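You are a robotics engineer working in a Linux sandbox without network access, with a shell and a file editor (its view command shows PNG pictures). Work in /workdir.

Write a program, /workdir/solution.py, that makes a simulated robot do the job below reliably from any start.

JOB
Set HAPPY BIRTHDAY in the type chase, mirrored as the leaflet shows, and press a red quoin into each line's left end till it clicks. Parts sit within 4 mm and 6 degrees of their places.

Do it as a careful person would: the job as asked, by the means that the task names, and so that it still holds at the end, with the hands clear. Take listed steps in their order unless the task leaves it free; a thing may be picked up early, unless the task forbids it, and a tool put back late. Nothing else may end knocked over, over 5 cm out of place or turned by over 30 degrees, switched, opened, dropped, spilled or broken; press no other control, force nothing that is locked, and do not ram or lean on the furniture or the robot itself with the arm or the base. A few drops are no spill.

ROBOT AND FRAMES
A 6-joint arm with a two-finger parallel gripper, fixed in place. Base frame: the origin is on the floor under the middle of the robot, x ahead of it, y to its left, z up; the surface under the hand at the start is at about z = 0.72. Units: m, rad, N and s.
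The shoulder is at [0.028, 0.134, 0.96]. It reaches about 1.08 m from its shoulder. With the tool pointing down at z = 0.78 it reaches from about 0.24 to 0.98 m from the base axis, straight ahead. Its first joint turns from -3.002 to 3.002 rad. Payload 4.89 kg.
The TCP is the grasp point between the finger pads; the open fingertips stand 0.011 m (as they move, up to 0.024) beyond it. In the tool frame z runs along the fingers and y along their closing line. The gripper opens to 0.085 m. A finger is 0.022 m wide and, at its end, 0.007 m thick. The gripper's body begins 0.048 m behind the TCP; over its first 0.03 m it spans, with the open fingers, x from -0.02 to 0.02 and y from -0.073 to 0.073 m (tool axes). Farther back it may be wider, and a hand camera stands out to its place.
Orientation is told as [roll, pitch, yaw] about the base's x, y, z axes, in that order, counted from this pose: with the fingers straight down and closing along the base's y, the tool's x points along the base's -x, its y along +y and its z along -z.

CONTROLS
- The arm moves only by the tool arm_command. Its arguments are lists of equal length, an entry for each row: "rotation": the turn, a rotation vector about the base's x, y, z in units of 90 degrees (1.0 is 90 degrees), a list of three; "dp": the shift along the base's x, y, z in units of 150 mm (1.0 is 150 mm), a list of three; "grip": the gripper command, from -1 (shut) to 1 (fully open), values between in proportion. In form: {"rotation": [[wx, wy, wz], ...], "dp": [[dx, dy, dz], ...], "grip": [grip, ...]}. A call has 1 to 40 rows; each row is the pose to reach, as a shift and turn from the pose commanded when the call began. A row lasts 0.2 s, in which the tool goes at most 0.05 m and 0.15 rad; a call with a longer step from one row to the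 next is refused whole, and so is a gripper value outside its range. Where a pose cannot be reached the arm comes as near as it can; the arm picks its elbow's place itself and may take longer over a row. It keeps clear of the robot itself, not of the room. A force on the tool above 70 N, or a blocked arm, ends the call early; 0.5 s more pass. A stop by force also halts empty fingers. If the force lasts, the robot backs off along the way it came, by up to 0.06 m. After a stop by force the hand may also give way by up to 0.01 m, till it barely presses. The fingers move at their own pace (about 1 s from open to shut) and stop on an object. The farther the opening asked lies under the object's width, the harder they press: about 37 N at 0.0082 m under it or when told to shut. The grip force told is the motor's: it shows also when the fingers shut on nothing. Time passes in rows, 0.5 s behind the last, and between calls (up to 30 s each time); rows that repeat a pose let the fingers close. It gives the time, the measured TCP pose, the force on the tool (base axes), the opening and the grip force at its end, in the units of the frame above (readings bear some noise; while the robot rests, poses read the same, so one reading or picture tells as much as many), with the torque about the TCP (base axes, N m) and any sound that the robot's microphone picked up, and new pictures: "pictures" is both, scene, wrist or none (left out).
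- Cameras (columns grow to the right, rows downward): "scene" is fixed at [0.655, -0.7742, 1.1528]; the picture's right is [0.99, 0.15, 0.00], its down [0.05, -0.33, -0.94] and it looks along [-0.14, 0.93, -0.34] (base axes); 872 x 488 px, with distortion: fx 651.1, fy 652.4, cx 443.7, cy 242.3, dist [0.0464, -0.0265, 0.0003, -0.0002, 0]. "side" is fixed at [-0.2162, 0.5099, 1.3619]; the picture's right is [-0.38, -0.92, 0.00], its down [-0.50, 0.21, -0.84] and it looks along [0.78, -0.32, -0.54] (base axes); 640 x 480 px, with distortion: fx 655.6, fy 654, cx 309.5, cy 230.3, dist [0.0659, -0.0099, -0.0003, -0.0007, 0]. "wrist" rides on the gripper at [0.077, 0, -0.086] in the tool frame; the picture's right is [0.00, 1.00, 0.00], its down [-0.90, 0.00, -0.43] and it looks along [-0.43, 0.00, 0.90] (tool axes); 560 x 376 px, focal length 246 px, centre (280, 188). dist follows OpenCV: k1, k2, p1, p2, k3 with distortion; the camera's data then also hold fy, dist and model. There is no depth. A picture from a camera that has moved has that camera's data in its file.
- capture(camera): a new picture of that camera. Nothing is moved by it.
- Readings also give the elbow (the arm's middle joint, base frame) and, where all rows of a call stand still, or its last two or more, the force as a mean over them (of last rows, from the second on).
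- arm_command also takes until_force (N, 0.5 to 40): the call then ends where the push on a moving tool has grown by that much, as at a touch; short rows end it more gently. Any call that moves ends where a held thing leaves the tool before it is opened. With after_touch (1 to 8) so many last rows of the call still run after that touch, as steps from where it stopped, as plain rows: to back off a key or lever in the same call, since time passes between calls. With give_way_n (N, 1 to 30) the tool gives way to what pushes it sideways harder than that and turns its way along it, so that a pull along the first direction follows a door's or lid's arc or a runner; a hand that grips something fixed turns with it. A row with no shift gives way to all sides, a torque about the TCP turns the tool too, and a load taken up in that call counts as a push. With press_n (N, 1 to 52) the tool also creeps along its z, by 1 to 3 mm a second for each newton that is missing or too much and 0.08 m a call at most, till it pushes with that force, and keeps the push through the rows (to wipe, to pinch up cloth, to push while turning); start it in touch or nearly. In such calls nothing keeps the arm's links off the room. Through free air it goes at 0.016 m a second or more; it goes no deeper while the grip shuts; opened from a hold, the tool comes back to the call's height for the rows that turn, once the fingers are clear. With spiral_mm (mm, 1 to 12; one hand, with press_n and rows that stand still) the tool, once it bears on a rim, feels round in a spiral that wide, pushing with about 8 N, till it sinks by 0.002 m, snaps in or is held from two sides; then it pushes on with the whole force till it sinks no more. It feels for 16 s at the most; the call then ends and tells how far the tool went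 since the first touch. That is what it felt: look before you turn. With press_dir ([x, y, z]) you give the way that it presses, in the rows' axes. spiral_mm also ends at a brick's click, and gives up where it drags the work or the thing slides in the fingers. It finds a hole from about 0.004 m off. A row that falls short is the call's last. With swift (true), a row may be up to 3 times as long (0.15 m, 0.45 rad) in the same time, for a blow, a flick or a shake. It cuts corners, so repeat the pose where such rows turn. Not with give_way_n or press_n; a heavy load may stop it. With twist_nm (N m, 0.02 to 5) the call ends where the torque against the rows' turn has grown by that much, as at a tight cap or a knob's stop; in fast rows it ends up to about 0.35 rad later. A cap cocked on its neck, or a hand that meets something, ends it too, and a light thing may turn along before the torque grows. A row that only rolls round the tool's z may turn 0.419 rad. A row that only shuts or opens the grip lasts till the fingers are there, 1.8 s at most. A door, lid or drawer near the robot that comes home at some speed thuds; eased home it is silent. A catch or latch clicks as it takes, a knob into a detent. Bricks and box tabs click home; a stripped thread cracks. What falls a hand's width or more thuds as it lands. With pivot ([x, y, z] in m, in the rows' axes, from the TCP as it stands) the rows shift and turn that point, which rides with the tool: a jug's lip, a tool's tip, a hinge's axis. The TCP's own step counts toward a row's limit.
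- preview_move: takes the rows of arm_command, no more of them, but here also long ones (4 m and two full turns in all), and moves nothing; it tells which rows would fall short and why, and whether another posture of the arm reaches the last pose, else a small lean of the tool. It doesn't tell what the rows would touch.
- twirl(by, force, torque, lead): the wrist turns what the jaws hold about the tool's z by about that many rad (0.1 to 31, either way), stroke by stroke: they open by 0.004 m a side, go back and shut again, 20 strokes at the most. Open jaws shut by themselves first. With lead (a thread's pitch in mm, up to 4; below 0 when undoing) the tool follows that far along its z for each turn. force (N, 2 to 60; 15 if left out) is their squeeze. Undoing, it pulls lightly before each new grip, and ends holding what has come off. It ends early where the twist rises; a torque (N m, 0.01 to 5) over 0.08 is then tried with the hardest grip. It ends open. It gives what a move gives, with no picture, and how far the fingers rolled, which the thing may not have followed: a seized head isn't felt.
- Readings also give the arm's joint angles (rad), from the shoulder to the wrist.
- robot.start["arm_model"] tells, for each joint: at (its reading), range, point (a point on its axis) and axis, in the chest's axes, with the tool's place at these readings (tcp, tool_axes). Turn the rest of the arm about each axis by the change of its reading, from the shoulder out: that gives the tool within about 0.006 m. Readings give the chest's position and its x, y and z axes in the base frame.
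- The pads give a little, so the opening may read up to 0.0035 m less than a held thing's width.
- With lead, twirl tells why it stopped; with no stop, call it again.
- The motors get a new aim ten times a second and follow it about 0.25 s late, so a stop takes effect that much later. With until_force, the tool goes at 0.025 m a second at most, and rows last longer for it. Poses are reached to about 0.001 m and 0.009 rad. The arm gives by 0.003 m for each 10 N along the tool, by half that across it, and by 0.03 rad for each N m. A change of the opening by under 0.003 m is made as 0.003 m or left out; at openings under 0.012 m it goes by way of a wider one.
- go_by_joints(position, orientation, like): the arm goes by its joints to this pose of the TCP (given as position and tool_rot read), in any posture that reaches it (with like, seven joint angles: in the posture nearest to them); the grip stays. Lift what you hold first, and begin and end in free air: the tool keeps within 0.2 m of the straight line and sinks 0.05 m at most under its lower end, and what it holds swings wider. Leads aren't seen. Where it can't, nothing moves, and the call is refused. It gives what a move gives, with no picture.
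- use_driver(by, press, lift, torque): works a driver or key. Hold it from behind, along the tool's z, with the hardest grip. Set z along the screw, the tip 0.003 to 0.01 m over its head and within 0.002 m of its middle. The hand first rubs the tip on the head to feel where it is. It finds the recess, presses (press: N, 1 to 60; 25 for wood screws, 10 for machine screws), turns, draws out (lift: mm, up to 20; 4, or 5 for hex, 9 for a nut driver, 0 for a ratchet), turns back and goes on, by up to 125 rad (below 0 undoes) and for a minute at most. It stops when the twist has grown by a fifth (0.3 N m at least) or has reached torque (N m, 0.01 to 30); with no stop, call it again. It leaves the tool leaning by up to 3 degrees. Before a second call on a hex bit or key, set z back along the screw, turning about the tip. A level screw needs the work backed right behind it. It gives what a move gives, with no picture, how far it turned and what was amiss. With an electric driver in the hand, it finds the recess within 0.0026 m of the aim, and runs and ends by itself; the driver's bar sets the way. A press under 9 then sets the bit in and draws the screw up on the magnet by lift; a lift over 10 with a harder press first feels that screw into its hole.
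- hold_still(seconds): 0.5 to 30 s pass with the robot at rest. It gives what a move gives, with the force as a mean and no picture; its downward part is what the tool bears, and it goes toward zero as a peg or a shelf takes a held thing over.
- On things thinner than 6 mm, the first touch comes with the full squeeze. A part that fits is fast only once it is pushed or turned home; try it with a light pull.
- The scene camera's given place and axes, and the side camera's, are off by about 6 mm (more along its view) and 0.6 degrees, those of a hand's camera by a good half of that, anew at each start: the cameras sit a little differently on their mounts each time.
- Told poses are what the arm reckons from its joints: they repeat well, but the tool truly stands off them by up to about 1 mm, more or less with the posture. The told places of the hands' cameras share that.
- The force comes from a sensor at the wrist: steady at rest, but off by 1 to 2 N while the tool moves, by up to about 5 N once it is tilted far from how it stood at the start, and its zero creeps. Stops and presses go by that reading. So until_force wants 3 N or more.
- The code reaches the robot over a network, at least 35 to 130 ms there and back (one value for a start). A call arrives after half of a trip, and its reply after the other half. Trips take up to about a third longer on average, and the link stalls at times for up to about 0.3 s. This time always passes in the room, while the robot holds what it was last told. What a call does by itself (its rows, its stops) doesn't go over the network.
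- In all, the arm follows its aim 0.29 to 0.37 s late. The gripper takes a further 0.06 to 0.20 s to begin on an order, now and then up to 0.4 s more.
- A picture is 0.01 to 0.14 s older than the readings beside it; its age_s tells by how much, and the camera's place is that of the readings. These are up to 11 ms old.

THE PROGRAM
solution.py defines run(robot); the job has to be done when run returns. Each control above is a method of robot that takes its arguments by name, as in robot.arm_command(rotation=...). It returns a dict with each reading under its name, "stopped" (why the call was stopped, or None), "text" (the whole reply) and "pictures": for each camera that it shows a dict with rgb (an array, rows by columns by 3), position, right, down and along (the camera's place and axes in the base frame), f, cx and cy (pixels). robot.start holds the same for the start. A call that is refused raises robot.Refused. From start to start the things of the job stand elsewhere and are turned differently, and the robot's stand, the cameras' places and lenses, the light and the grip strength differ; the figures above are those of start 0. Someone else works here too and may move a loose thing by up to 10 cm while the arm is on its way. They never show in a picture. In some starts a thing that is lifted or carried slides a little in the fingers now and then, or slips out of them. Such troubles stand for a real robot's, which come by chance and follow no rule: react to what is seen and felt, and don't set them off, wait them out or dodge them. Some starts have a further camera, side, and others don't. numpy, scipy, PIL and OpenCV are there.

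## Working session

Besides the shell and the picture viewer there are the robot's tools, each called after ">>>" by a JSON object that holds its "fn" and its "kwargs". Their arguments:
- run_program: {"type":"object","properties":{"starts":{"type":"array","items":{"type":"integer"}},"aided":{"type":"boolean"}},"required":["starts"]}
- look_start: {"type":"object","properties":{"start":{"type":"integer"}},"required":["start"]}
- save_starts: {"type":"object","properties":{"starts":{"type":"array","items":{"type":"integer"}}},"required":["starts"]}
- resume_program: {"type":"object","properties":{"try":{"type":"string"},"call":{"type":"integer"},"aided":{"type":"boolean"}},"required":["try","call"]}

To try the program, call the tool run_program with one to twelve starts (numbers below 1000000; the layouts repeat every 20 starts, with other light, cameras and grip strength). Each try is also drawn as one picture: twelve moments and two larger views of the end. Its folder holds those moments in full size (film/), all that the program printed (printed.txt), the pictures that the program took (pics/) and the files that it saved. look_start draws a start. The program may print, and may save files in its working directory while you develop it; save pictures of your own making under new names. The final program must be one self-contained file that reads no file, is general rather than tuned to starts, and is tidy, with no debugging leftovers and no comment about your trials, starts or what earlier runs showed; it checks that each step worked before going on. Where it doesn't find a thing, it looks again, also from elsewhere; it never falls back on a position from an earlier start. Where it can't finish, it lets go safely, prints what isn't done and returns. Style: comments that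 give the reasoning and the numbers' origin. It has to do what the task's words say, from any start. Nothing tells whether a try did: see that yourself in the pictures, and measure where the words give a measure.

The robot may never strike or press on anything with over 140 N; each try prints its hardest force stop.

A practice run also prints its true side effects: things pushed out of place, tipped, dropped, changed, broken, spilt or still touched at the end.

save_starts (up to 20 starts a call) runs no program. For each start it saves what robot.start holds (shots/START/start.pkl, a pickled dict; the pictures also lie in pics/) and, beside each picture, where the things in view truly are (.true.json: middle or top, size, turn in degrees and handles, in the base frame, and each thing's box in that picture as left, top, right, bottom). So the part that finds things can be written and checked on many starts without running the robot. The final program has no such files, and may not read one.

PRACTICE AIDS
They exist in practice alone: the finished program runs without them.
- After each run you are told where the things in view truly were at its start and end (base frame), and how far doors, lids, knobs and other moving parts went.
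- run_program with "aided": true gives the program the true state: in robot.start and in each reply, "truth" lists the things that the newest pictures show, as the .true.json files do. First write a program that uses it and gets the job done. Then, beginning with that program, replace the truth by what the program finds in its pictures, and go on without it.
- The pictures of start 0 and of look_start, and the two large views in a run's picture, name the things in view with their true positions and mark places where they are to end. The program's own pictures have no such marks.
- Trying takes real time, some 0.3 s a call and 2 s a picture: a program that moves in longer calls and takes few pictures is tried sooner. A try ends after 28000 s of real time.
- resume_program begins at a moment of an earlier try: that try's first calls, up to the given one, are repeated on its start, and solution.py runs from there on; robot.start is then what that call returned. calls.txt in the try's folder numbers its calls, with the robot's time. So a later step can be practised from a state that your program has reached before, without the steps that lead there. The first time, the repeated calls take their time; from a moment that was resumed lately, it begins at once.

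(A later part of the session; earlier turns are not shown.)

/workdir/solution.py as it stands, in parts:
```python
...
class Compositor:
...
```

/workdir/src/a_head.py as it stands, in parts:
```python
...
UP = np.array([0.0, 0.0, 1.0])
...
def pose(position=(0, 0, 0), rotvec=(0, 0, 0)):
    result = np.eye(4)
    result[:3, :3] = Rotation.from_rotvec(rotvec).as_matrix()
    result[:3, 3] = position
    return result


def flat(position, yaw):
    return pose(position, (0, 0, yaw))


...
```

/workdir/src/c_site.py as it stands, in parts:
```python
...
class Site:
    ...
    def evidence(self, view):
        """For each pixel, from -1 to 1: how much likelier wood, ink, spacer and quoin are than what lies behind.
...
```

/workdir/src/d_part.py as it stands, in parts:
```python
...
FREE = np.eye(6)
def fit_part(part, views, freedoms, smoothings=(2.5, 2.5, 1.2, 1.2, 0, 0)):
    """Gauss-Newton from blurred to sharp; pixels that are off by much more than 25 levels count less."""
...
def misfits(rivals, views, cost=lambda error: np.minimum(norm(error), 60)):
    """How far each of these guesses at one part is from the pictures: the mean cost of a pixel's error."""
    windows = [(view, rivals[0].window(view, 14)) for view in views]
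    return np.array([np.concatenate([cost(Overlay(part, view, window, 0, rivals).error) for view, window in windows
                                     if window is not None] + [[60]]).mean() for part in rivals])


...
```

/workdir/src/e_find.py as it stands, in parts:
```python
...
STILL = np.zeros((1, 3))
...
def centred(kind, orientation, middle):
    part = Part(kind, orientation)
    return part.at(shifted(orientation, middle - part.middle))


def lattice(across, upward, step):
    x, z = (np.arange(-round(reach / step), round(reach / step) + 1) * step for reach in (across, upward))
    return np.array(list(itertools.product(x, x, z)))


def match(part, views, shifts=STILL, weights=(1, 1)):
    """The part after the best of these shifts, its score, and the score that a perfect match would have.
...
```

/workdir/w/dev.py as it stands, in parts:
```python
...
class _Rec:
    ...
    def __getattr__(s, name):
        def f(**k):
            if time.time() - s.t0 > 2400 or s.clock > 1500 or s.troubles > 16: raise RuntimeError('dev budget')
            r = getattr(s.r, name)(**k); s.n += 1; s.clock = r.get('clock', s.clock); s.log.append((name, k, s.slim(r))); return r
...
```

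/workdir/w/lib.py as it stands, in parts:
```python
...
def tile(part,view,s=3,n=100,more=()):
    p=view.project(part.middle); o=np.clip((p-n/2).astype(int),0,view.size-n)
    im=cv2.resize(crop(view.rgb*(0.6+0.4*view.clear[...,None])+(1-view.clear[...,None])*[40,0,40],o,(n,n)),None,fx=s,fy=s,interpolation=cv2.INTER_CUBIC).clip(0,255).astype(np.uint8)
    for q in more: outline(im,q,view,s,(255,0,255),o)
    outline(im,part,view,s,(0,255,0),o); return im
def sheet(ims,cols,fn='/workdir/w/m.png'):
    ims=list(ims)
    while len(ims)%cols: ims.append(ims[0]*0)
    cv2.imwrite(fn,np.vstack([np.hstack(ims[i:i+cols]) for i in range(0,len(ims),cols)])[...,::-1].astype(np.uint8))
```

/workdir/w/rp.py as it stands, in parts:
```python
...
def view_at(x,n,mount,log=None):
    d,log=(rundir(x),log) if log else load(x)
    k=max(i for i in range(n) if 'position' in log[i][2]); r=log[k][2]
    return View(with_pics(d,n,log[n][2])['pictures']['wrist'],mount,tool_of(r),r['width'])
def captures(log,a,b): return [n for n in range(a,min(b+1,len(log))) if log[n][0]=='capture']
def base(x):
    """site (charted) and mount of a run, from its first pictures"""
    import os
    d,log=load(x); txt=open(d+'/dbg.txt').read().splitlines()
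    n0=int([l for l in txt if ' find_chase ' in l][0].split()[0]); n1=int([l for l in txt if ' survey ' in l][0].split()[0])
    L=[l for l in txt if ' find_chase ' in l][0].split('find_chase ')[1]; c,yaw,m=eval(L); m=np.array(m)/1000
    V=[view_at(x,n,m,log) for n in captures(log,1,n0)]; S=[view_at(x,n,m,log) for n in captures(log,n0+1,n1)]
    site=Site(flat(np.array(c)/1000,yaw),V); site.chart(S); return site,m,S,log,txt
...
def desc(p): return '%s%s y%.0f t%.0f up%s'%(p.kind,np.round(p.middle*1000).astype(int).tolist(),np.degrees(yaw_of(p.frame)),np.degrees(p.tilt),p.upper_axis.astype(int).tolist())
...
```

```bash
cd /workdir/w; cp -r ../src ../src_014
cat > stress.py <<'E'
import random
_plain = _Rec.__getattr__
_state = {'kind': None, 'armed': False, 'drops': {}}
_pick = Compositor.pick
def _pick2(s, part, hold):
    r = _pick(s, part, hold)
    if r:
        n = _state['drops'].get(part.kind, 0)
        _state['kind'] = part.kind; _state['armed'] = n < (3 if not part.letter else 1) and _rng.random() < (0.4 if part.letter else 0.7)
    return r
Compositor.pick = _pick2
def _getattr(s, name):
    f = _plain(s, name)
    if name != 'arm_command': return f
    def g(**k):
        n = len(k['dp']); far = np.hypot(*k['dp'][-1][:2]) * 0.15
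        if _state['armed'] and len(k) == 3 and far > 0.04:
            _state['armed'] = False; _state['drops'][_state['kind']] = _state['drops'].get(_state['kind'], 0) + 1
            at = _rng.randrange(0, max(1, n - 2)); shut = k['grip'][0]
            k = {a: list(b) + [b[-1]] * 4 for a, b in k.items()}
            for i in range(at, at + 4): k['grip'][i] = min(1, shut + 0.022 / 0.0425)
            f(**k); return f(rotation=[[0, 0, 0]] * 3, dp=[[0, 0, 0]] * 3, grip=[shut] * 3)
        return f(**k)
    return g
_Rec.__getattr__ = _getattr
_run2 = run
def run(robot):
    global _rng
    _rng = random.Random(float(robot.start['pictures']['scene']['f']))
    _run2(robot)
E
sed -i 's/time.time() - s.t0 > 2400 or s.clock > 1500 or s.troubles > 16/time.time() - s.t0 > 5400 or s.clock > 2600 or s.troubles > 60/; s/sys.stdout.write(lines\[-1\]\[:110\] + .\\n.)/("Not done" in lines[-1] or "HAPPY" in lines[-1]) and sys.stdout.write(lines[-1][:140] + "\\n")/' dev.py; grep -n "def pr" dev.py
cat > build.sh <<'E'
cd /workdir; if [ "$1" = final ]; then cat src/*.py > solution.py; elif [ "$1" = stress ]; then cat src/*.py w/dev.py w/stress.py > solution.py; else cat src/*.py w/dev.py > solution.py; fi; python -m py_compile solution.py && wc -l solution.py
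E
sh build.sh stress
```

```text
21:    def pr(*a): dbg('PRINT', *a); rec.troubles += 1; ("Not done" in lines[-1] or "HAPPY" in lines[-1]) and sys.stdout.write(lines[-1][:140] + "\n")
1692 solution.py
```

>>> {"fn": "run_program", "kwargs": {"starts": [280,281,282,283,284,286,287,289,292,293]}}

```text
start 280: the program ran to its end; ended at 1163 s after 858 calls; force stops 0; side effects: none; picture: runs/015_start280/film.png
truly, at the start (base frame, m): spacing block middle [0.388, 0.391, 0.738], turned -23.0 degrees; letter h block middle [0.752, -0.002, 0.741], turned -45.0 degrees; letter a block middle [0.412, 0.291, 0.741], turned 130.0 degrees; letter p block middle [0.798, -0.049, 0.741], turned -45.0 degrees; letter p block middle [0.5, 0.457, 0.739], turned -57.0 degrees; letter y block middle [0.705, 0.045, 0.741], turned -45.0 degrees; spacing block middle [0.597, 0.337, 0.738], turned -52.0 degrees; letter b block middle [0.579, -0.169, 0.732], turned 27.0 degrees; letter i block middle [0.28, 0.29, 0.741], turned -25.0 degrees; letter r block middle [0.534, -0.075, 0.732], turned -169.0 degrees; letter t block middle [0.436, 0.506, 0.741], turned -18.0 degrees; letter h block middle [0.681, -0.095, 0.741], turned 140.0 degrees; letter d block middle [0.337, 0.426, 0.741], turned -9.0 degrees; letter a block middle [0.812, 0.058, 0.741], turned -45.0 degrees; letter y block middle [0.349, 0.339, 0.741], turned 106.0 degrees; spring quoin middle [0.803, 0.127, 0.739], turned -24.0 degrees
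truly, at the end (base frame, m): spacing block middle [0.531, 0.234, 0.743], turned -45.0 degrees; letter h block middle [0.627, 0.138, 0.746], turned -45.0 degrees; letter a block middle [0.506, 0.173, 0.746], turned -45.0 degrees; letter p block middle [0.571, 0.195, 0.746], turned -45.0 degrees; letter p block middle [0.588, 0.177, 0.746], turned -45.0 degrees; letter y block middle [0.553, 0.213, 0.746], turned -45.0 degrees; spacing block middle [0.649, 0.116, 0.743], turned -45.0 degrees; letter b block middle [0.608, 0.07, 0.746], turned -45.0 degrees; letter i block middle [0.595, 0.084, 0.746], turned -45.0 degrees; letter r block middle [0.581, 0.097, 0.746], turned -45.0 degrees; letter t block middle [0.563, 0.115, 0.746], turned -45.0 degrees; letter h block middle [0.545, 0.133, 0.746], turned 135.0 degrees; letter d block middle [0.525, 0.153, 0.746], turned -45.0 degrees; letter a block middle [0.607, 0.158, 0.746], turned -45.0 degrees; letter y block middle [0.486, 0.193, 0.746], turned -45.0 degrees; spring quoin middle [0.467, 0.211, 0.745], turned -45.0 degrees
857 1158s PRINT HAPPY BIRTHDAY is set and both quoins have clicked.

start 281: the program ran to its end; ended at 1433 s after 1095 calls; force stops 0; side effects: none; picture: runs/015_start281/film.png
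truly, at the start (base frame, m): spacing block middle [0.167, 0.657, 0.738], turned 121.0 degrees; letter h block middle [0.683, 0.63, 0.741], turned 0.0 degrees; letter a block middle [0.442, 0.454, 0.732], turned -128.0 degrees; letter p block middle [0.749, 0.63, 0.741], turned 0.0 degrees; letter p block middle [0.127, 0.747, 0.741], turned 178.0 degrees; letter y block middle [0.617, 0.63, 0.741], turned 0.0 degrees; spacing block middle [0.47, 0.719, 0.738], turned 1.0 degrees; letter b block middle [0.636, 0.349, 0.732], turned -37.0 degrees; letter i block middle [0.144, 0.391, 0.732], turned -53.0 degrees; letter r block middle [0.62, 0.444, 0.732], turned 9.0 degrees; letter t block middle [0.238, 0.645, 0.741], turned -177.0 degrees; letter h block middle [0.579, 0.373, 0.732], turned -150.0 degrees; letter d block middle [0.153, 0.595, 0.741], turned -88.0 degrees; letter a block middle [0.683, 0.715, 0.741], turned 0.0 degrees; letter y block middle [0.134, 0.534, 0.741], turned -74.0 degrees; spring quoin middle [0.628, 0.761, 0.739], turned -178.0 degrees
truly, at the end (base frame, m): spacing block middle [0.36, 0.641, 0.743], turned 180.0 degrees; letter h block middle [0.496, 0.641, 0.746], turned 0.0 degrees; letter a block middle [0.385, 0.58, 0.746], turned 0.0 degrees; letter p block middle [0.416, 0.64, 0.746], turned 0.0 degrees; letter p block middle [0.441, 0.64, 0.746], turned 0.0 degrees; letter y block middle [0.494, 0.636, 0.769], turned -1.0 degrees; spacing block middle [0.527, 0.641, 0.743], turned 0.0 degrees; letter b block middle [0.531, 0.579, 0.746], turned 0.0 degrees; letter i block middle [0.512, 0.58, 0.746], turned 0.0 degrees; letter r block middle [0.492, 0.579, 0.746], turned 0.0 degrees; letter t block middle [0.467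, 0.58, 0.746], turned 0.0 degrees; letter h block middle [0.442, 0.58, 0.746], turned 180.0 degrees; letter d block middle [0.414, 0.579, 0.746], turned 0.0 degrees; letter a block middle [0.468, 0.641, 0.746], turned 0.0 degrees; letter y block middle [0.39, 0.64, 0.746], turned 0.0 degrees; spring quoin middle [0.628, 0.761, 0.739], turned -178.0 degrees
1094 1394s PRINT Not done: a part wasn't found. Still to be set: Y, quoin, quoin.

start 282: the program ran to its end; ended at 1174 s after 988 calls; force stops 0; side effects: none; picture: runs/015_start282/film.png
truly, at the start (base frame, m): spacing block middle [0.081, 0.63, 0.738], turned 0.0 degrees; letter h block middle [0.583, 0.63, 0.741], turned 0.0 degrees; letter a block middle [0.15, 0.609, 0.741], turned 74.0 degrees; letter p block middle [0.649, 0.63, 0.741], turned 0.0 degrees; letter p block middle [-0.026, 0.69, 0.741], turned -170.0 degrees; letter y block middle [0.51, 0.577, 0.741], turned -6.0 degrees; spacing block middle [0.168, 0.733, 0.738], turned -76.0 degrees; letter b block middle [0.525, 0.453, 0.732], turned 177.0 degrees; letter i block middle [0.011, 0.416, 0.732], turned -15.0 degrees; letter r block middle [0.639, 0.413, 0.732], turned 158.0 degrees; letter t block middle [0.14, 0.655, 0.741], turned 98.0 degrees; letter h block middle [0.609, 0.515, 0.741], turned -155.0 degrees; letter d block middle [0.099, 0.759, 0.741], turned 142.0 degrees; letter a block middle [0.583, 0.715, 0.741], turned 0.0 degrees; letter y block middle [0.062, 0.41, 0.732], turned -35.0 degrees; spring quoin middle [0.458, 0.714, 0.739], turned -148.0 degrees
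truly, at the end (base frame, m): spacing block middle [0.26, 0.641, 0.743], turned 0.0 degrees; letter h block middle [0.396, 0.641, 0.746], turned 0.0 degrees; letter a block middle [0.154, 0.609, 0.741], turned 75.0 degrees; letter p block middle [0.34, 0.64, 0.746], turned 0.0 degrees; letter p block middle [0.316, 0.64, 0.746], turned 0.0 degrees; letter y block middle [0.29, 0.641, 0.746], turned 0.0 degrees; spacing block middle [0.427, 0.64, 0.743], turned 180.0 degrees; letter b block middle [0.431, 0.579, 0.746], turned 0.0 degrees; letter i block middle [0.412, 0.579, 0.746], turned 0.0 degrees; letter r block middle [0.392, 0.579, 0.746], turned 0.0 degrees; letter t block middle [0.367, 0.579, 0.746], turned 0.0 degrees; letter h block middle [0.341, 0.579, 0.746], turned 180.0 degrees; letter d block middle [0.394, 0.436, 0.732], turned -175.0 degrees; letter a block middle [0.367, 0.64, 0.746], turned 0.0 degrees; letter y block middle [0.062, 0.41, 0.732], turned -35.0 degrees; spring quoin middle [0.458, 0.714, 0.739], turned -148.0 degrees
987 1139s PRINT Not done: a part wasn't found. Still to be set: D, A, Y, quoin, quoin.

start 283: the program ran to its end; ended at 1242 s after 987 calls; force stops 0; side effects: none; picture: runs/015_start283/film.png
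truly, at the start (base frame, m): spacing block middle [0.484, 0.424, 0.738], turned 129.0 degrees; letter h block middle [0.787, -0.037, 0.741], turned -45.0 degrees; letter a block middle [0.395, 0.179, 0.741], turned 116.0 degrees; letter p block middle [0.834, -0.084, 0.741], turned -45.0 degrees; letter p block middle [0.457, 0.381, 0.741], turned -129.0 degrees; letter y block middle [0.74, 0.009, 0.741], turned -45.0 degrees; spacing block middle [0.63, 0.255, 0.738], turned 17.0 degrees; letter b block middle [0.727, -0.097, 0.741], turned -45.0 degrees; letter i block middle [0.339, 0.216, 0.741], turned -93.0 degrees; letter r block middle [0.779, -0.165, 0.741], turned -45.0 degrees; letter t block middle [0.511, 0.278, 0.741], turned 13.0 degrees; letter h block middle [0.567, -0.117, 0.732], turned -19.0 degrees; letter d block middle [0.33, 0.368, 0.741], turned -75.0 degrees; letter a block middle [0.847, 0.023, 0.741], turned -45.0 degrees; letter y block middle [0.281, 0.238, 0.732], turned -150.0 degrees; spring quoin middle [0.787, 0.128, 0.739], turned -91.0 degrees
truly, at the end (base frame, m): spacing block middle [0.566, 0.198, 0.743], turned 135.0 degrees; letter h block middle [0.663, 0.103, 0.746], turned -45.0 degrees; letter a block middle [0.642, 0.123, 0.746], turned -45.0 degrees; letter p block middle [0.606, 0.159, 0.746], turned -45.0 degrees; letter p block middle [0.623, 0.142, 0.746], turned -45.0 degrees; letter y block middle [0.588, 0.177, 0.746], turned -45.0 degrees; spacing block middle [0.685, 0.081, 0.743], turned -45.0 degrees; letter b block middle [0.644, 0.034, 0.746], turned -45.0 degrees; letter i block middle [0.63, 0.048, 0.746], turned -45.0 degrees; letter r block middle [0.616, 0.062, 0.746], turned -45.0 degrees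; letter t block middle [0.599, 0.08, 0.746], turned -45.0 degrees; letter h block middle [0.581, 0.098, 0.746], turned -45.0 degrees; letter d block middle [0.561, 0.118, 0.746], turned -45.0 degrees; letter a block middle [0.541, 0.138, 0.746], turned -45.0 degrees; letter y block middle [0.521, 0.157, 0.746], turned -45.0 degrees; spring quoin middle [0.503, 0.176, 0.745], turned -45.0 degrees
986 1238s PRINT HAPPY BIRTHDAY is set and both quoins have clicked.

start 284: the program ran to its end; ended at 1760 s after 1282 calls; force stops 0; side effects: none; picture: runs/015_start284/film.png
truly, at the start (base frame, m): spacing block middle [0.181, 0.63, 0.738], turned 0.0 degrees; letter h block middle [0.683, 0.63, 0.741], turned 0.0 degrees; letter a block middle [0.428, 0.409, 0.732], turned 88.0 degrees; letter p block middle [0.749, 0.63, 0.741], turned 0.0 degrees; letter p block middle [0.2, 0.769, 0.741], turned 54.0 degrees; letter y block middle [0.617, 0.63, 0.741], turned 0.0 degrees; spacing block middle [0.231, 0.689, 0.738], turned 13.0 degrees; letter b block middle [0.77, 0.494, 0.741], turned 0.0 degrees; letter i block middle [0.192, 0.571, 0.741], turned 145.0 degrees; letter r block middle [0.644, 0.541, 0.741], turned -114.0 degrees; letter t block middle [0.127, 0.769, 0.741], turned -147.0 degrees; letter h block middle [0.636, 0.469, 0.732], turned -7.0 degrees; letter d block middle [0.081, 0.618, 0.741], turned -77.0 degrees; letter a block middle [0.683, 0.715, 0.741], turned 0.0 degrees; letter y block middle [0.198, 0.383, 0.732], turned 111.0 degrees; spring quoin middle [0.61, 0.695, 0.739], turned -42.0 degrees
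truly, at the end (base frame, m): spacing block middle [0.527, 0.641, 0.743], turned 0.0 degrees; letter h block middle [0.496, 0.641, 0.746], turned 0.0 degrees; letter a block middle [0.468, 0.641, 0.746], turned 0.0 degrees; letter p block middle [0.416, 0.641, 0.746], turned 0.0 degrees; letter p block middle [0.441, 0.641, 0.746], turned 0.0 degrees; letter y block middle [0.357, 0.579, 0.746], turned 0.0 degrees; spacing block middle [0.36, 0.641, 0.743], turned 0.0 degrees; letter b block middle [0.531, 0.58, 0.746], turned 0.0 degrees; letter i block middle [0.512, 0.58, 0.746], turned 180.0 degrees; letter r block middle [0.492, 0.579, 0.746], turned 0.0 degrees; letter t block middle [0.467, 0.579, 0.746], turned 0.0 degrees; letter h block middle [0.442, 0.58, 0.746], turned 0.0 degrees; letter d block middle [0.414, 0.579, 0.746], turned 0.0 degrees; letter a block middle [0.385, 0.579, 0.746], turned 0.0 degrees; letter y block middle [0.39, 0.641, 0.746], turned 0.0 degrees; spring quoin middle [0.332, 0.641, 0.745], turned 0.0 degrees
1281 1757s PRINT HAPPY BIRTHDAY is set and both quoins have clicked.

start 286: the program ran to its end; ended at 1551 s after 1350 calls; force stops 0; side effects: none; picture: runs/015_start286/film.png
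truly, at the start (base frame, m): spacing block middle [0.181, 0.63, 0.738], turned 0.0 degrees; letter h block middle [0.683, 0.63, 0.741], turned 0.0 degrees; letter a block middle [0.262, 0.564, 0.741], turned -121.0 degrees; letter p block middle [0.749, 0.63, 0.741], turned 0.0 degrees; letter p block middle [0.114, 0.594, 0.741], turned 20.0 degrees; letter y block middle [0.617, 0.601, 0.741], turned -21.0 degrees; spacing block middle [0.304, 0.715, 0.738], turned 108.0 degrees; letter b block middle [0.651, 0.378, 0.732], turned -81.0 degrees; letter i block middle [0.164, 0.358, 0.732], turned -54.0 degrees; letter r block middle [0.75, 0.477, 0.737], turned 130.0 degrees; letter t block middle [0.247, 0.63, 0.741], turned 0.0 degrees; letter h block middle [0.587, 0.515, 0.741], turned -89.0 degrees; letter d block middle [0.21, 0.763, 0.741], turned -159.0 degrees; letter a block middle [0.683, 0.715, 0.741], turned 0.0 degrees; letter y block middle [0.12, 0.513, 0.741], turned -43.0 degrees; spring quoin middle [0.539, 0.71, 0.739], turned -162.0 degrees
truly, at the end (base frame, m): spacing block middle [0.527, 0.641, 0.743], turned 0.0 degrees; letter h block middle [0.442, 0.579, 0.746], turned 0.0 degrees; letter a block middle [0.468, 0.64, 0.746], turned 0.0 degrees; letter p block middle [0.416, 0.641, 0.746], turned 0.0 degrees; letter p block middle [0.441, 0.641, 0.746], turned 0.0 degrees; letter y block middle [0.357, 0.579, 0.746], turned 0.0 degrees; spacing block middle [0.36, 0.641, 0.743], turned 180.0 degrees; letter b block middle [0.531, 0.579, 0.746], turned 0.0 degrees; letter i block middle [0.512, 0.579, 0.746], turned 0.0 degrees; letter r block middle [0.492, 0.579, 0.746], turned 0.0 degrees; letter t block middle [0.467,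 0.579, 0.746], turned 0.0 degrees; letter h block middle [0.496, 0.641, 0.746], turned 0.0 degrees; letter d block middle [0.414, 0.579, 0.746], turned 0.0 degrees; letter a block middle [0.385, 0.58, 0.746], turned 0.0 degrees; letter y block middle [0.39, 0.64, 0.746], turned 0.0 degrees; spring quoin middle [0.332, 0.58, 0.745], turned 180.0 degrees
1349 1548s PRINT HAPPY BIRTHDAY is set and both quoins have clicked.

start 287: the program ran to its end; ended at 1487 s after 1304 calls; force stops 0; side effects: none; picture: runs/015_start287/film.png
truly, at the start (base frame, m): spacing block middle [0.283, 0.571, 0.738], turned -171.0 degrees; letter h block middle [0.733, 0.58, 0.741], turned 0.0 degrees; letter a block middle [0.291, 0.445, 0.741], turned 80.0 degrees; letter p block middle [0.799, 0.58, 0.741], turned 0.0 degrees; letter p block middle [0.236, 0.727, 0.738], turned 48.0 degrees; letter y block middle [0.67, 0.552, 0.741], turned -100.0 degrees; spacing block middle [0.516, 0.719, 0.738], turned -106.0 degrees; letter b block middle [0.719, 0.442, 0.741], turned 101.0 degrees; letter i block middle [0.151, 0.51, 0.741], turned 167.0 degrees; letter r block middle [0.815, 0.43, 0.738], turned 22.0 degrees; letter t block middle [0.097, 0.676, 0.734], turned -6.0 degrees; letter h block middle [0.631, 0.451, 0.741], turned 179.0 degrees; letter d block middle [0.141, 0.603, 0.741], turned 154.0 degrees; letter a block middle [0.733, 0.665, 0.741], turned 0.0 degrees; letter y block middle [0.205, 0.382, 0.732], turned -82.0 degrees; spring quoin middle [0.644, 0.693, 0.739], turned 178.0 degrees
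truly, at the end (base frame, m): spacing block middle [0.41, 0.591, 0.743], turned 180.0 degrees; letter h block middle [0.491, 0.53, 0.746], turned 0.0 degrees; letter a block middle [0.517, 0.591, 0.746], turned 0.0 degrees; letter p block middle [0.466, 0.591, 0.746], turned 0.0 degrees; letter p block middle [0.49, 0.591, 0.746], turned 0.0 degrees; letter y block middle [0.607, 0.386, 0.732], turned -126.0 degrees; spacing block middle [0.577, 0.591, 0.743], turned 180.0 degrees; letter b block middle [0.581, 0.529, 0.746], turned 0.0 degrees; letter i block middle [0.562, 0.529, 0.746], turned -180.0 degrees; letter r block middle [0.542, 0.529, 0.746], turned 0.0 degrees; letter t block middle [0.517, 0.529, 0.746], turned 0.0 degrees; letter h block middle [0.546, 0.591, 0.746], turned 180.0 degrees; letter d block middle [0.464, 0.529, 0.746], turned 0.0 degrees; letter a block middle [0.532, 0.522, 0.769], turned 1.0 degrees; letter y block middle [0.44, 0.591, 0.746], turned 0.0 degrees; spring quoin middle [0.644, 0.693, 0.739], turned 178.0 degrees
1303 1481s PRINT Not done: a part wasn't found. Still to be set: A, Y, quoin, quoin.

start 289: the program ran to its end; ended at 768 s after 624 calls; force stops 0; side effects: none; picture: runs/015_start289/film.png
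truly, at the start (base frame, m): spacing block middle [0.072, 0.681, 0.735], turned -73.0 degrees; letter h block middle [0.683, 0.53, 0.741], turned 0.0 degrees; letter a block middle [0.257, 0.385, 0.739], turned -58.0 degrees; letter p block middle [0.749, 0.53, 0.741], turned 0.0 degrees; letter p block middle [0.131, 0.538, 0.741], turned 163.0 degrees; letter y block middle [0.603, 0.544, 0.741], turned 179.0 degrees; spacing block middle [0.274, 0.641, 0.738], turned -103.0 degrees; letter b block middle [0.604, 0.3, 0.732], turned -94.0 degrees; letter i block middle [0.057, 0.442, 0.726], turned 5.0 degrees; letter r block middle [0.664, 0.361, 0.732], turned -87.0 degrees; letter t block middle [0.272, 0.552, 0.741], turned 88.0 degrees; letter h block middle [0.591, 0.25, 0.732], turned 83.0 degrees; letter d block middle [0.194, 0.665, 0.741], turned 84.0 degrees; letter a block middle [0.683, 0.615, 0.741], turned 0.0 degrees; letter y block middle [0.1, 0.304, 0.732], turned 65.0 degrees; spring quoin middle [0.617, 0.615, 0.739], turned 0.0 degrees
truly, at the end (base frame, m): spacing block middle [0.527, 0.54, 0.743], turned 0.0 degrees; letter h block middle [0.496, 0.541, 0.746], turned 0.0 degrees; letter a block middle [0.256, 0.398, 0.741], turned -66.0 degrees; letter p block middle [0.416, 0.54, 0.746], turned 0.0 degrees; letter p block middle [0.44, 0.541, 0.746], turned 0.0 degrees; letter y block middle [0.39, 0.54, 0.746], turned 0.0 degrees; spacing block middle [0.36, 0.541, 0.743], turned 180.0 degrees; letter b block middle [0.531, 0.479, 0.746], turned 0.0 degrees; letter i block middle [0.22, 0.482, 0.735], turned 18.0 degrees; letter r block middle [0.664, 0.361, 0.732], turned -87.0 degrees; letter t block middle [0.272, 0.552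, 0.741], turned 88.0 degrees; letter h block middle [0.591, 0.25, 0.732], turned 83.0 degrees; letter d block middle [0.194, 0.665, 0.741], turned 84.0 degrees; letter a block middle [0.467, 0.541, 0.746], turned 0.0 degrees; letter y block middle [0.1, 0.304, 0.732], turned 65.0 degrees; spring quoin middle [0.617, 0.615, 0.739], turned 0.0 degrees
621 764s PRINT Not done: I didn't succeed. Still to be set: I, R, T, H, D, A, Y, quoin, quoin.

start 292: the program ran to its end; ended at 1532 s after 1489 calls; force stops 0; side effects: none; picture: runs/015_start292/film.png
truly, at the start (base frame, m): spacing block middle [0.164, 0.56, 0.738], turned 167.0 degrees; letter h block middle [0.683, 0.53, 0.741], turned 0.0 degrees; letter a block middle [0.385, 0.404, 0.741], turned -176.0 degrees; letter p block middle [0.749, 0.53, 0.741], turned 0.0 degrees; letter p block middle [0.104, 0.664, 0.741], turned 47.0 degrees; letter y block middle [0.624, 0.506, 0.741], turned 96.0 degrees; spacing block middle [0.571, 0.635, 0.738], turned 21.0 degrees; letter b block middle [0.64, 0.433, 0.741], turned 150.0 degrees; letter i block middle [0.079, 0.327, 0.732], turned 108.0 degrees; letter r block middle [0.721, 0.376, 0.737], turned 10.0 degrees; letter t block middle [0.268, 0.548, 0.741], turned -34.0 degrees; letter h block middle [0.589, 0.346, 0.732], turned 137.0 degrees; letter d block middle [0.121, 0.498, 0.741], turned 174.0 degrees; letter a block middle [0.683, 0.615, 0.741], turned 0.0 degrees; letter y block middle [0.094, 0.43, 0.741], turned 147.0 degrees; spring quoin middle [0.617, 0.615, 0.739], turned 0.0 degrees
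truly, at the end (base frame, m): spacing block middle [0.36, 0.541, 0.743], turned -180.0 degrees; letter h block middle [0.496, 0.541, 0.746], turned 0.0 degrees; letter a block middle [0.468, 0.541, 0.746], turned 0.0 degrees; letter p block middle [0.441, 0.541, 0.746], turned 0.0 degrees; letter p block middle [0.416, 0.541, 0.746], turned 0.0 degrees; letter y block middle [0.39, 0.541, 0.746], turned 0.0 degrees; spacing block middle [0.527, 0.541, 0.743], turned 0.0 degrees; letter b block middle [0.531, 0.48, 0.746], turned 0.0 degrees; letter i block middle [0.512, 0.479, 0.746], turned 0.0 degrees; letter r block middle [0.492, 0.479, 0.746], turned 0.0 degrees; letter t block middle [0.467, 0.48, 0.746], turned 0.0 degrees; letter h block middle [0.442, 0.479, 0.746], turned 180.0 degrees; letter d block middle [0.414, 0.48, 0.746], turned 0.0 degrees; letter a block middle [0.385, 0.479, 0.746], turned 0.0 degrees; letter y block middle [0.357, 0.479, 0.746], turned 0.0 degrees; spring quoin middle [0.332, 0.479, 0.745], turned 0.0 degrees
1488 1529s PRINT HAPPY BIRTHDAY is set and both quoins have clicked.

start 293: the program ran to its end; ended at 1786 s after 1344 calls; force stops 0; side effects: none; picture: runs/015_start293/film.png
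truly, at the start (base frame, m): spacing block middle [0.032, 0.803, 0.738], turned -23.0 degrees; letter h block middle [0.583, 0.68, 0.741], turned 0.0 degrees; letter a block middle [0.33, 0.522, 0.732], turned 81.0 degrees; letter p block middle [0.649, 0.68, 0.741], turned 0.0 degrees; letter p block middle [-0.023, 0.832, 0.737], turned -9.0 degrees; letter y block middle [0.517, 0.68, 0.741], turned 0.0 degrees; spacing block middle [0.189, 0.801, 0.738], turned 139.0 degrees; letter b block middle [0.567, 0.493, 0.732], turned -34.0 degrees; letter i block middle [0.08, 0.563, 0.741], turned 86.0 degrees; letter r block middle [0.494, 0.452, 0.732], turned -35.0 degrees; letter t block middle [0.139, 0.703, 0.741], turned -54.0 degrees; letter h block middle [0.619, 0.555, 0.741], turned 30.0 degrees; letter d block middle [-0.008, 0.707, 0.741], turned -105.0 degrees; letter a block middle [0.583, 0.765, 0.741], turned 0.0 degrees; letter y block middle [0.034, 0.478, 0.732], turned -36.0 degrees; spring quoin middle [0.432, 0.76, 0.739], turned 165.0 degrees
truly, at the end (base frame, m): spacing block middle [0.427, 0.691, 0.743], turned 0.0 degrees; letter h block middle [0.342, 0.629, 0.746], turned 0.0 degrees; letter a block middle [0.285, 0.629, 0.746], turned 0.0 degrees; letter p block middle [0.316, 0.691, 0.746], turned 0.0 degrees; letter p block middle [0.341, 0.691, 0.746], turned 0.0 degrees; letter y block middle [0.29, 0.691, 0.746], turned 0.0 degrees; spacing block middle [0.26, 0.691, 0.743], turned 180.0 degrees; letter b block middle [0.431, 0.629, 0.746], turned 0.0 degrees; letter i block middle [0.412, 0.63, 0.746], turned 0.0 degrees; letter r block middle [0.392, 0.63, 0.746], turned 0.0 degrees; letter t block middle [0.367, 0.63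, 0.746], turned 0.0 degrees; letter h block middle [0.396, 0.69, 0.746], turned 0.0 degrees; letter d block middle [0.314, 0.629, 0.746], turned 0.0 degrees; letter a block middle [0.368, 0.69, 0.746], turned 0.0 degrees; letter y block middle [0.257, 0.63, 0.746], turned 0.0 degrees; spring quoin middle [0.415, 0.766, 0.739], turned 152.0 degrees
1343 1785s PRINT Not done: a part wasn't found. Still to be set: quoin.
```

```bash
cd /workdir/w; for s in 282 293; do echo == $s; grep -v "track_chase\|seat\|slide\|leave" ../runs/015_start$s/dbg.txt | cut -c1-230 | tail -16; done; echo == 289;  grep -v "track_chase\|seat\|slide\|leave\|inspect" ../runs/015_start289/dbg.txt | cut -c1-130 | tail -32; cat ../runs/015*/dbg.txt | grep -c slipped
```

```text
== 282
728 979s look_again ('D[285, 579, 752] yaw-176 tilt167', 'D[285, 578, 747] yaw6 tilt180*')
728 979s PRINT D: moving it to a free spot first
736 979s pick (False, 'D[285, 578, 747] yaw6 tilt180*', [0.0, 10.5, -6.3], 24.1)
743 992s pick (True, 'D[285, 578, 747] yaw6 tilt180*', [0.0, 8.3, -8.5], 27.7)
750 1003s put_down D[310, 436, 738] yaw6 tilt90
758 1011s inspect (5, 5)
758 1011s look_again ('D[310, 436, 738] yaw6 tilt90', 'D[309, 441, 738] yaw5 tilt90*')
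758 1011s PRINT D: moving it to a free spot first
765 1024s pick (True, 'D[309, 441, 738] yaw5 tilt90*', [0.0, -8.3, 28.5], 27.7)
772 1035s put_down D[394, 435, 730] yaw5 tilt0
779 1042s inspect (5, 5)
779 1042s look_again ('D[394, 435, 730] yaw5 tilt0', 'Y[392, 436, 730] yaw5 tilt0*')
863 1073s survey (5, ['Y[62, 409, 730] yaw-34 tilt0*', 'quoin[91, 699, 739] yaw-3 tilt0*', 'quoin[458, 713, 739] yaw32 tilt0', 'A[154, 609, 739] yaw74 tilt0*', 'Y[392, 436, 730] yaw5 tilt0*'])
987 1139s survey (5, ['Y[62, 409, 730] yaw-34 tilt0*', 'quoin[91, 699, 739] yaw-3 tilt0*', 'quoin[458, 713, 739] yaw31 tilt0', 'A[154, 609, 739] yaw74 tilt0*', 'Y[392, 436, 730] yaw5 tilt0*'])
987 1139s PRINT Not done: a part wasn't found. Still to be set: D, A, Y, quoin, quoin.
988 1174s real 3148 cpu 641
== 293
1227 1676s inspect (2, 2)
1227 1676s look_again ('quoin[432, 759, 738] yaw165 tilt0', 'quoin[431, 760, 738] yaw165 tilt0*')
1234 1685s pick (True, 'quoin[431, 760, 738] yaw-15 tilt0', [-2.5, 0.0, 35.1], 35.9)
1238 1690s PRINT quoin: the part slipped out of the fingers
1251 1703s inspect (1, 2)
1257 1708s inspect (1, 2)
1257 1708s look_again ('quoin[90, 779, 738] yaw73 tilt0*', 'quoin[90, 779, 738] yaw73 tilt0*')
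1264 1719s pick (True, 'quoin[90, 779, 738] yaw73 tilt0', [-2.5, 0.0, 35.1], 35.9)
1268 1727s PRINT quoin: the part slipped out of the fingers
1314 1748s inspect (1, 2)
1320 1753s inspect (1, 2)
1320 1753s look_again ('quoin[193, 713, 738] yaw3 tilt0', 'quoin[193, 713, 738] yaw2 tilt0*')
1327 1762s pick (True, 'quoin[193, 713, 738] yaw2 tilt0', [-2.5, 0.0, 35.1], 35.9)
1343 1785s set_quoin ('snap', -89.4)
1343 1785s PRINT Not done: a part wasn't found. Still to be set: quoin.
1344 1786s real 4243 cpu 939
== 289
387 453s look_again ('P[132, 537, 739] yaw163 tilt0', 'P[131, 538, 739] yaw164 tilt0*')
394 462s pick (True, 'P[131, 538, 739] yaw164 tilt0', [-0.4, 0.0, 35.1], 36.0)
413 486s look_again ('P[750, 529, 739] yaw1 tilt0*', 'P[750, 529, 739] yaw0 tilt0*')
420 496s pick (True, 'P[750, 529, 739] yaw0 tilt0', [-0.4, 0.0, 35.1], 36.0)
438 516s look_again ('Y[604, 543, 739] yaw179 tilt0', 'Y[604, 543, 739] yaw179 tilt0*')
445 526s pick (True, 'Y[604, 543, 739] yaw179 tilt0', [0.0, 0.0, 35.1], 36.0)
472 550s look_again ('spacer[331, 618, 738] yaw61 tilt0', 'spacer[331, 619, 738] yaw61 tilt0*')
479 563s pick (True, 'spacer[331, 619, 738] yaw61 tilt0', [0.0, 0.0, 35.1], 36.0)
497 585s look_again ('B[605, 300, 730] yaw-94 tilt0', 'B[605, 300, 730] yaw-93 tilt0*')
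504 596s pick (True, 'B[605, 300, 730] yaw-93 tilt0', [0.0, 0.0, 35.1], 36.0)
525 621s look_again ('T[54, 442, 723] yaw-2 tilt54', 'I[60, 442, 725] yaw4 tilt74*')
525 621s PRINT I: moving it to a free spot first
533 636s pick (True, 'I[60, 442, 725] yaw4 tilt74*', [22.6, 0.0, 15.0], 36.0)
540 646s put_down I[159, 461, 735] yaw-170 tilt90
546 649s look_again ('I[159, 461, 735] yaw-170 tilt90', 'I[160, 462, 735] yaw26 tilt90*')
546 649s PRINT I: moving it to a free spot first
553 660s pick (True, 'I[160, 462, 735] yaw26 tilt90*', [19.4, 0.0, 28.0], 36.0)
557 667s PRINT I: the part slipped out of the fingers
576 694s look_again ('R[164, 461, 730] yaw-66 tilt92', 'R[164, 461, 729] yaw170 tilt98*')
576 694s PRINT R: moving it to a free spot first
583 705s pick (True, 'R[164, 461, 729] yaw170 tilt98*', [29.2, 0.0, 10.0], 36.0)
588 712s PRINT I: the work top wasn't felt under the part
593 720s PRINT I: the work top wasn't felt under the part
597 726s PRINT I: the work top wasn't felt under the part
601 732s PRINT I: the work top wasn't felt under the part
605 739s PRINT I: the work top wasn't felt under the part
609 745s PRINT I: the work top wasn't felt under the part
613 751s PRINT I: the work top wasn't felt under the part
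617 758s PRINT I: the work top wasn't felt under the part
621 764s PRINT I: the work top wasn't felt under the part
621 764s PRINT Not done: I didn't succeed. Still to be set: I, R, T, H, D, A, Y, quoin, quoin.
624 768s real 2021 cpu 301
87
```

```bash
cd /workdir/w; cat > a1.py <<'E'
from rp import *
import lib, warnings; warnings.simplefilter('ignore')
site,m,S,log,txt=base('282')
V=[view_at('282',n,m,log) for n in captures(log,773,779)]
for v in V: v.evidence=site.evidence(v)
g=centred('D',flat((0,0,0),np.radians(5)),np.array([0.394,0.435,0.730]))
f=fit_part(g,V,FREE); print(desc(f))
G=[centred(k,f.frame@pose(rotvec=t),f.middle) for k in 'DAY' for t in np.pi*np.vstack([STILL,UP])]
for q in G:
    r=match(q,V,lattice(0.003,0,0.001)); r2=fit_part(r[0],V,FREE,(1.5,1.2,0)); print(desc(r[0]),round(r[1]),round(r[2]),desc(r2),misfits([r2]+G,V)[0].round(1))
t=centred('D',flat((0,0,0),np.radians(-175)),np.array([0.394,0.436,0.730])); t=fit_part(t,V,FREE); print(desc(t),misfits([t]+G,V)[0],match(t,V)[1:])
ims=[tile(t,v,3,100) for v in V]+[tile(f,v,3,100) for v in V]
sheet(ims,4)
E
python a1.py
```

```text
D[393, 436, 733] y5 t1 up[0, 0, 1]
D[393, 436, 733] y5 t1 up[0, 0, 1] 3176 6264 D[393, 436, 733] y5 t1 up[0, 0, 1] 8.0
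D[393, 436, 733] y-175 t1 up[0, 0, 1] 3138 6196 D[393, 436, 733] y-175 t1 up[0, 0, 1] 7.9
A[393, 436, 733] y5 t1 up[0, 0, 1] 3222 6588 A[394, 436, 732] y5 t7 up[0, 0, 1] 11.7
A[393, 436, 733] y-175 t1 up[0, 0, 1] 3220 6580 A[394, 436, 732] y-175 t7 up[0, 0, 1] 11.2
Y[393, 436, 733] y5 t1 up[0, 0, 1] 4081 6119 Y[393, 435, 733] y5 t1 up[0, 0, 1] 7.7
Y[393, 436, 733] y-175 t1 up[0, 0, 1] 4060 6120 Y[393, 435, 733] y-175 t1 up[0, 0, 1] 7.9
D[393, 436, 733] y-175 t1 up[0, 0, 1] 7.861269700807487 (np.float64(3159.724853515625), np.float32(6203.5044))
```

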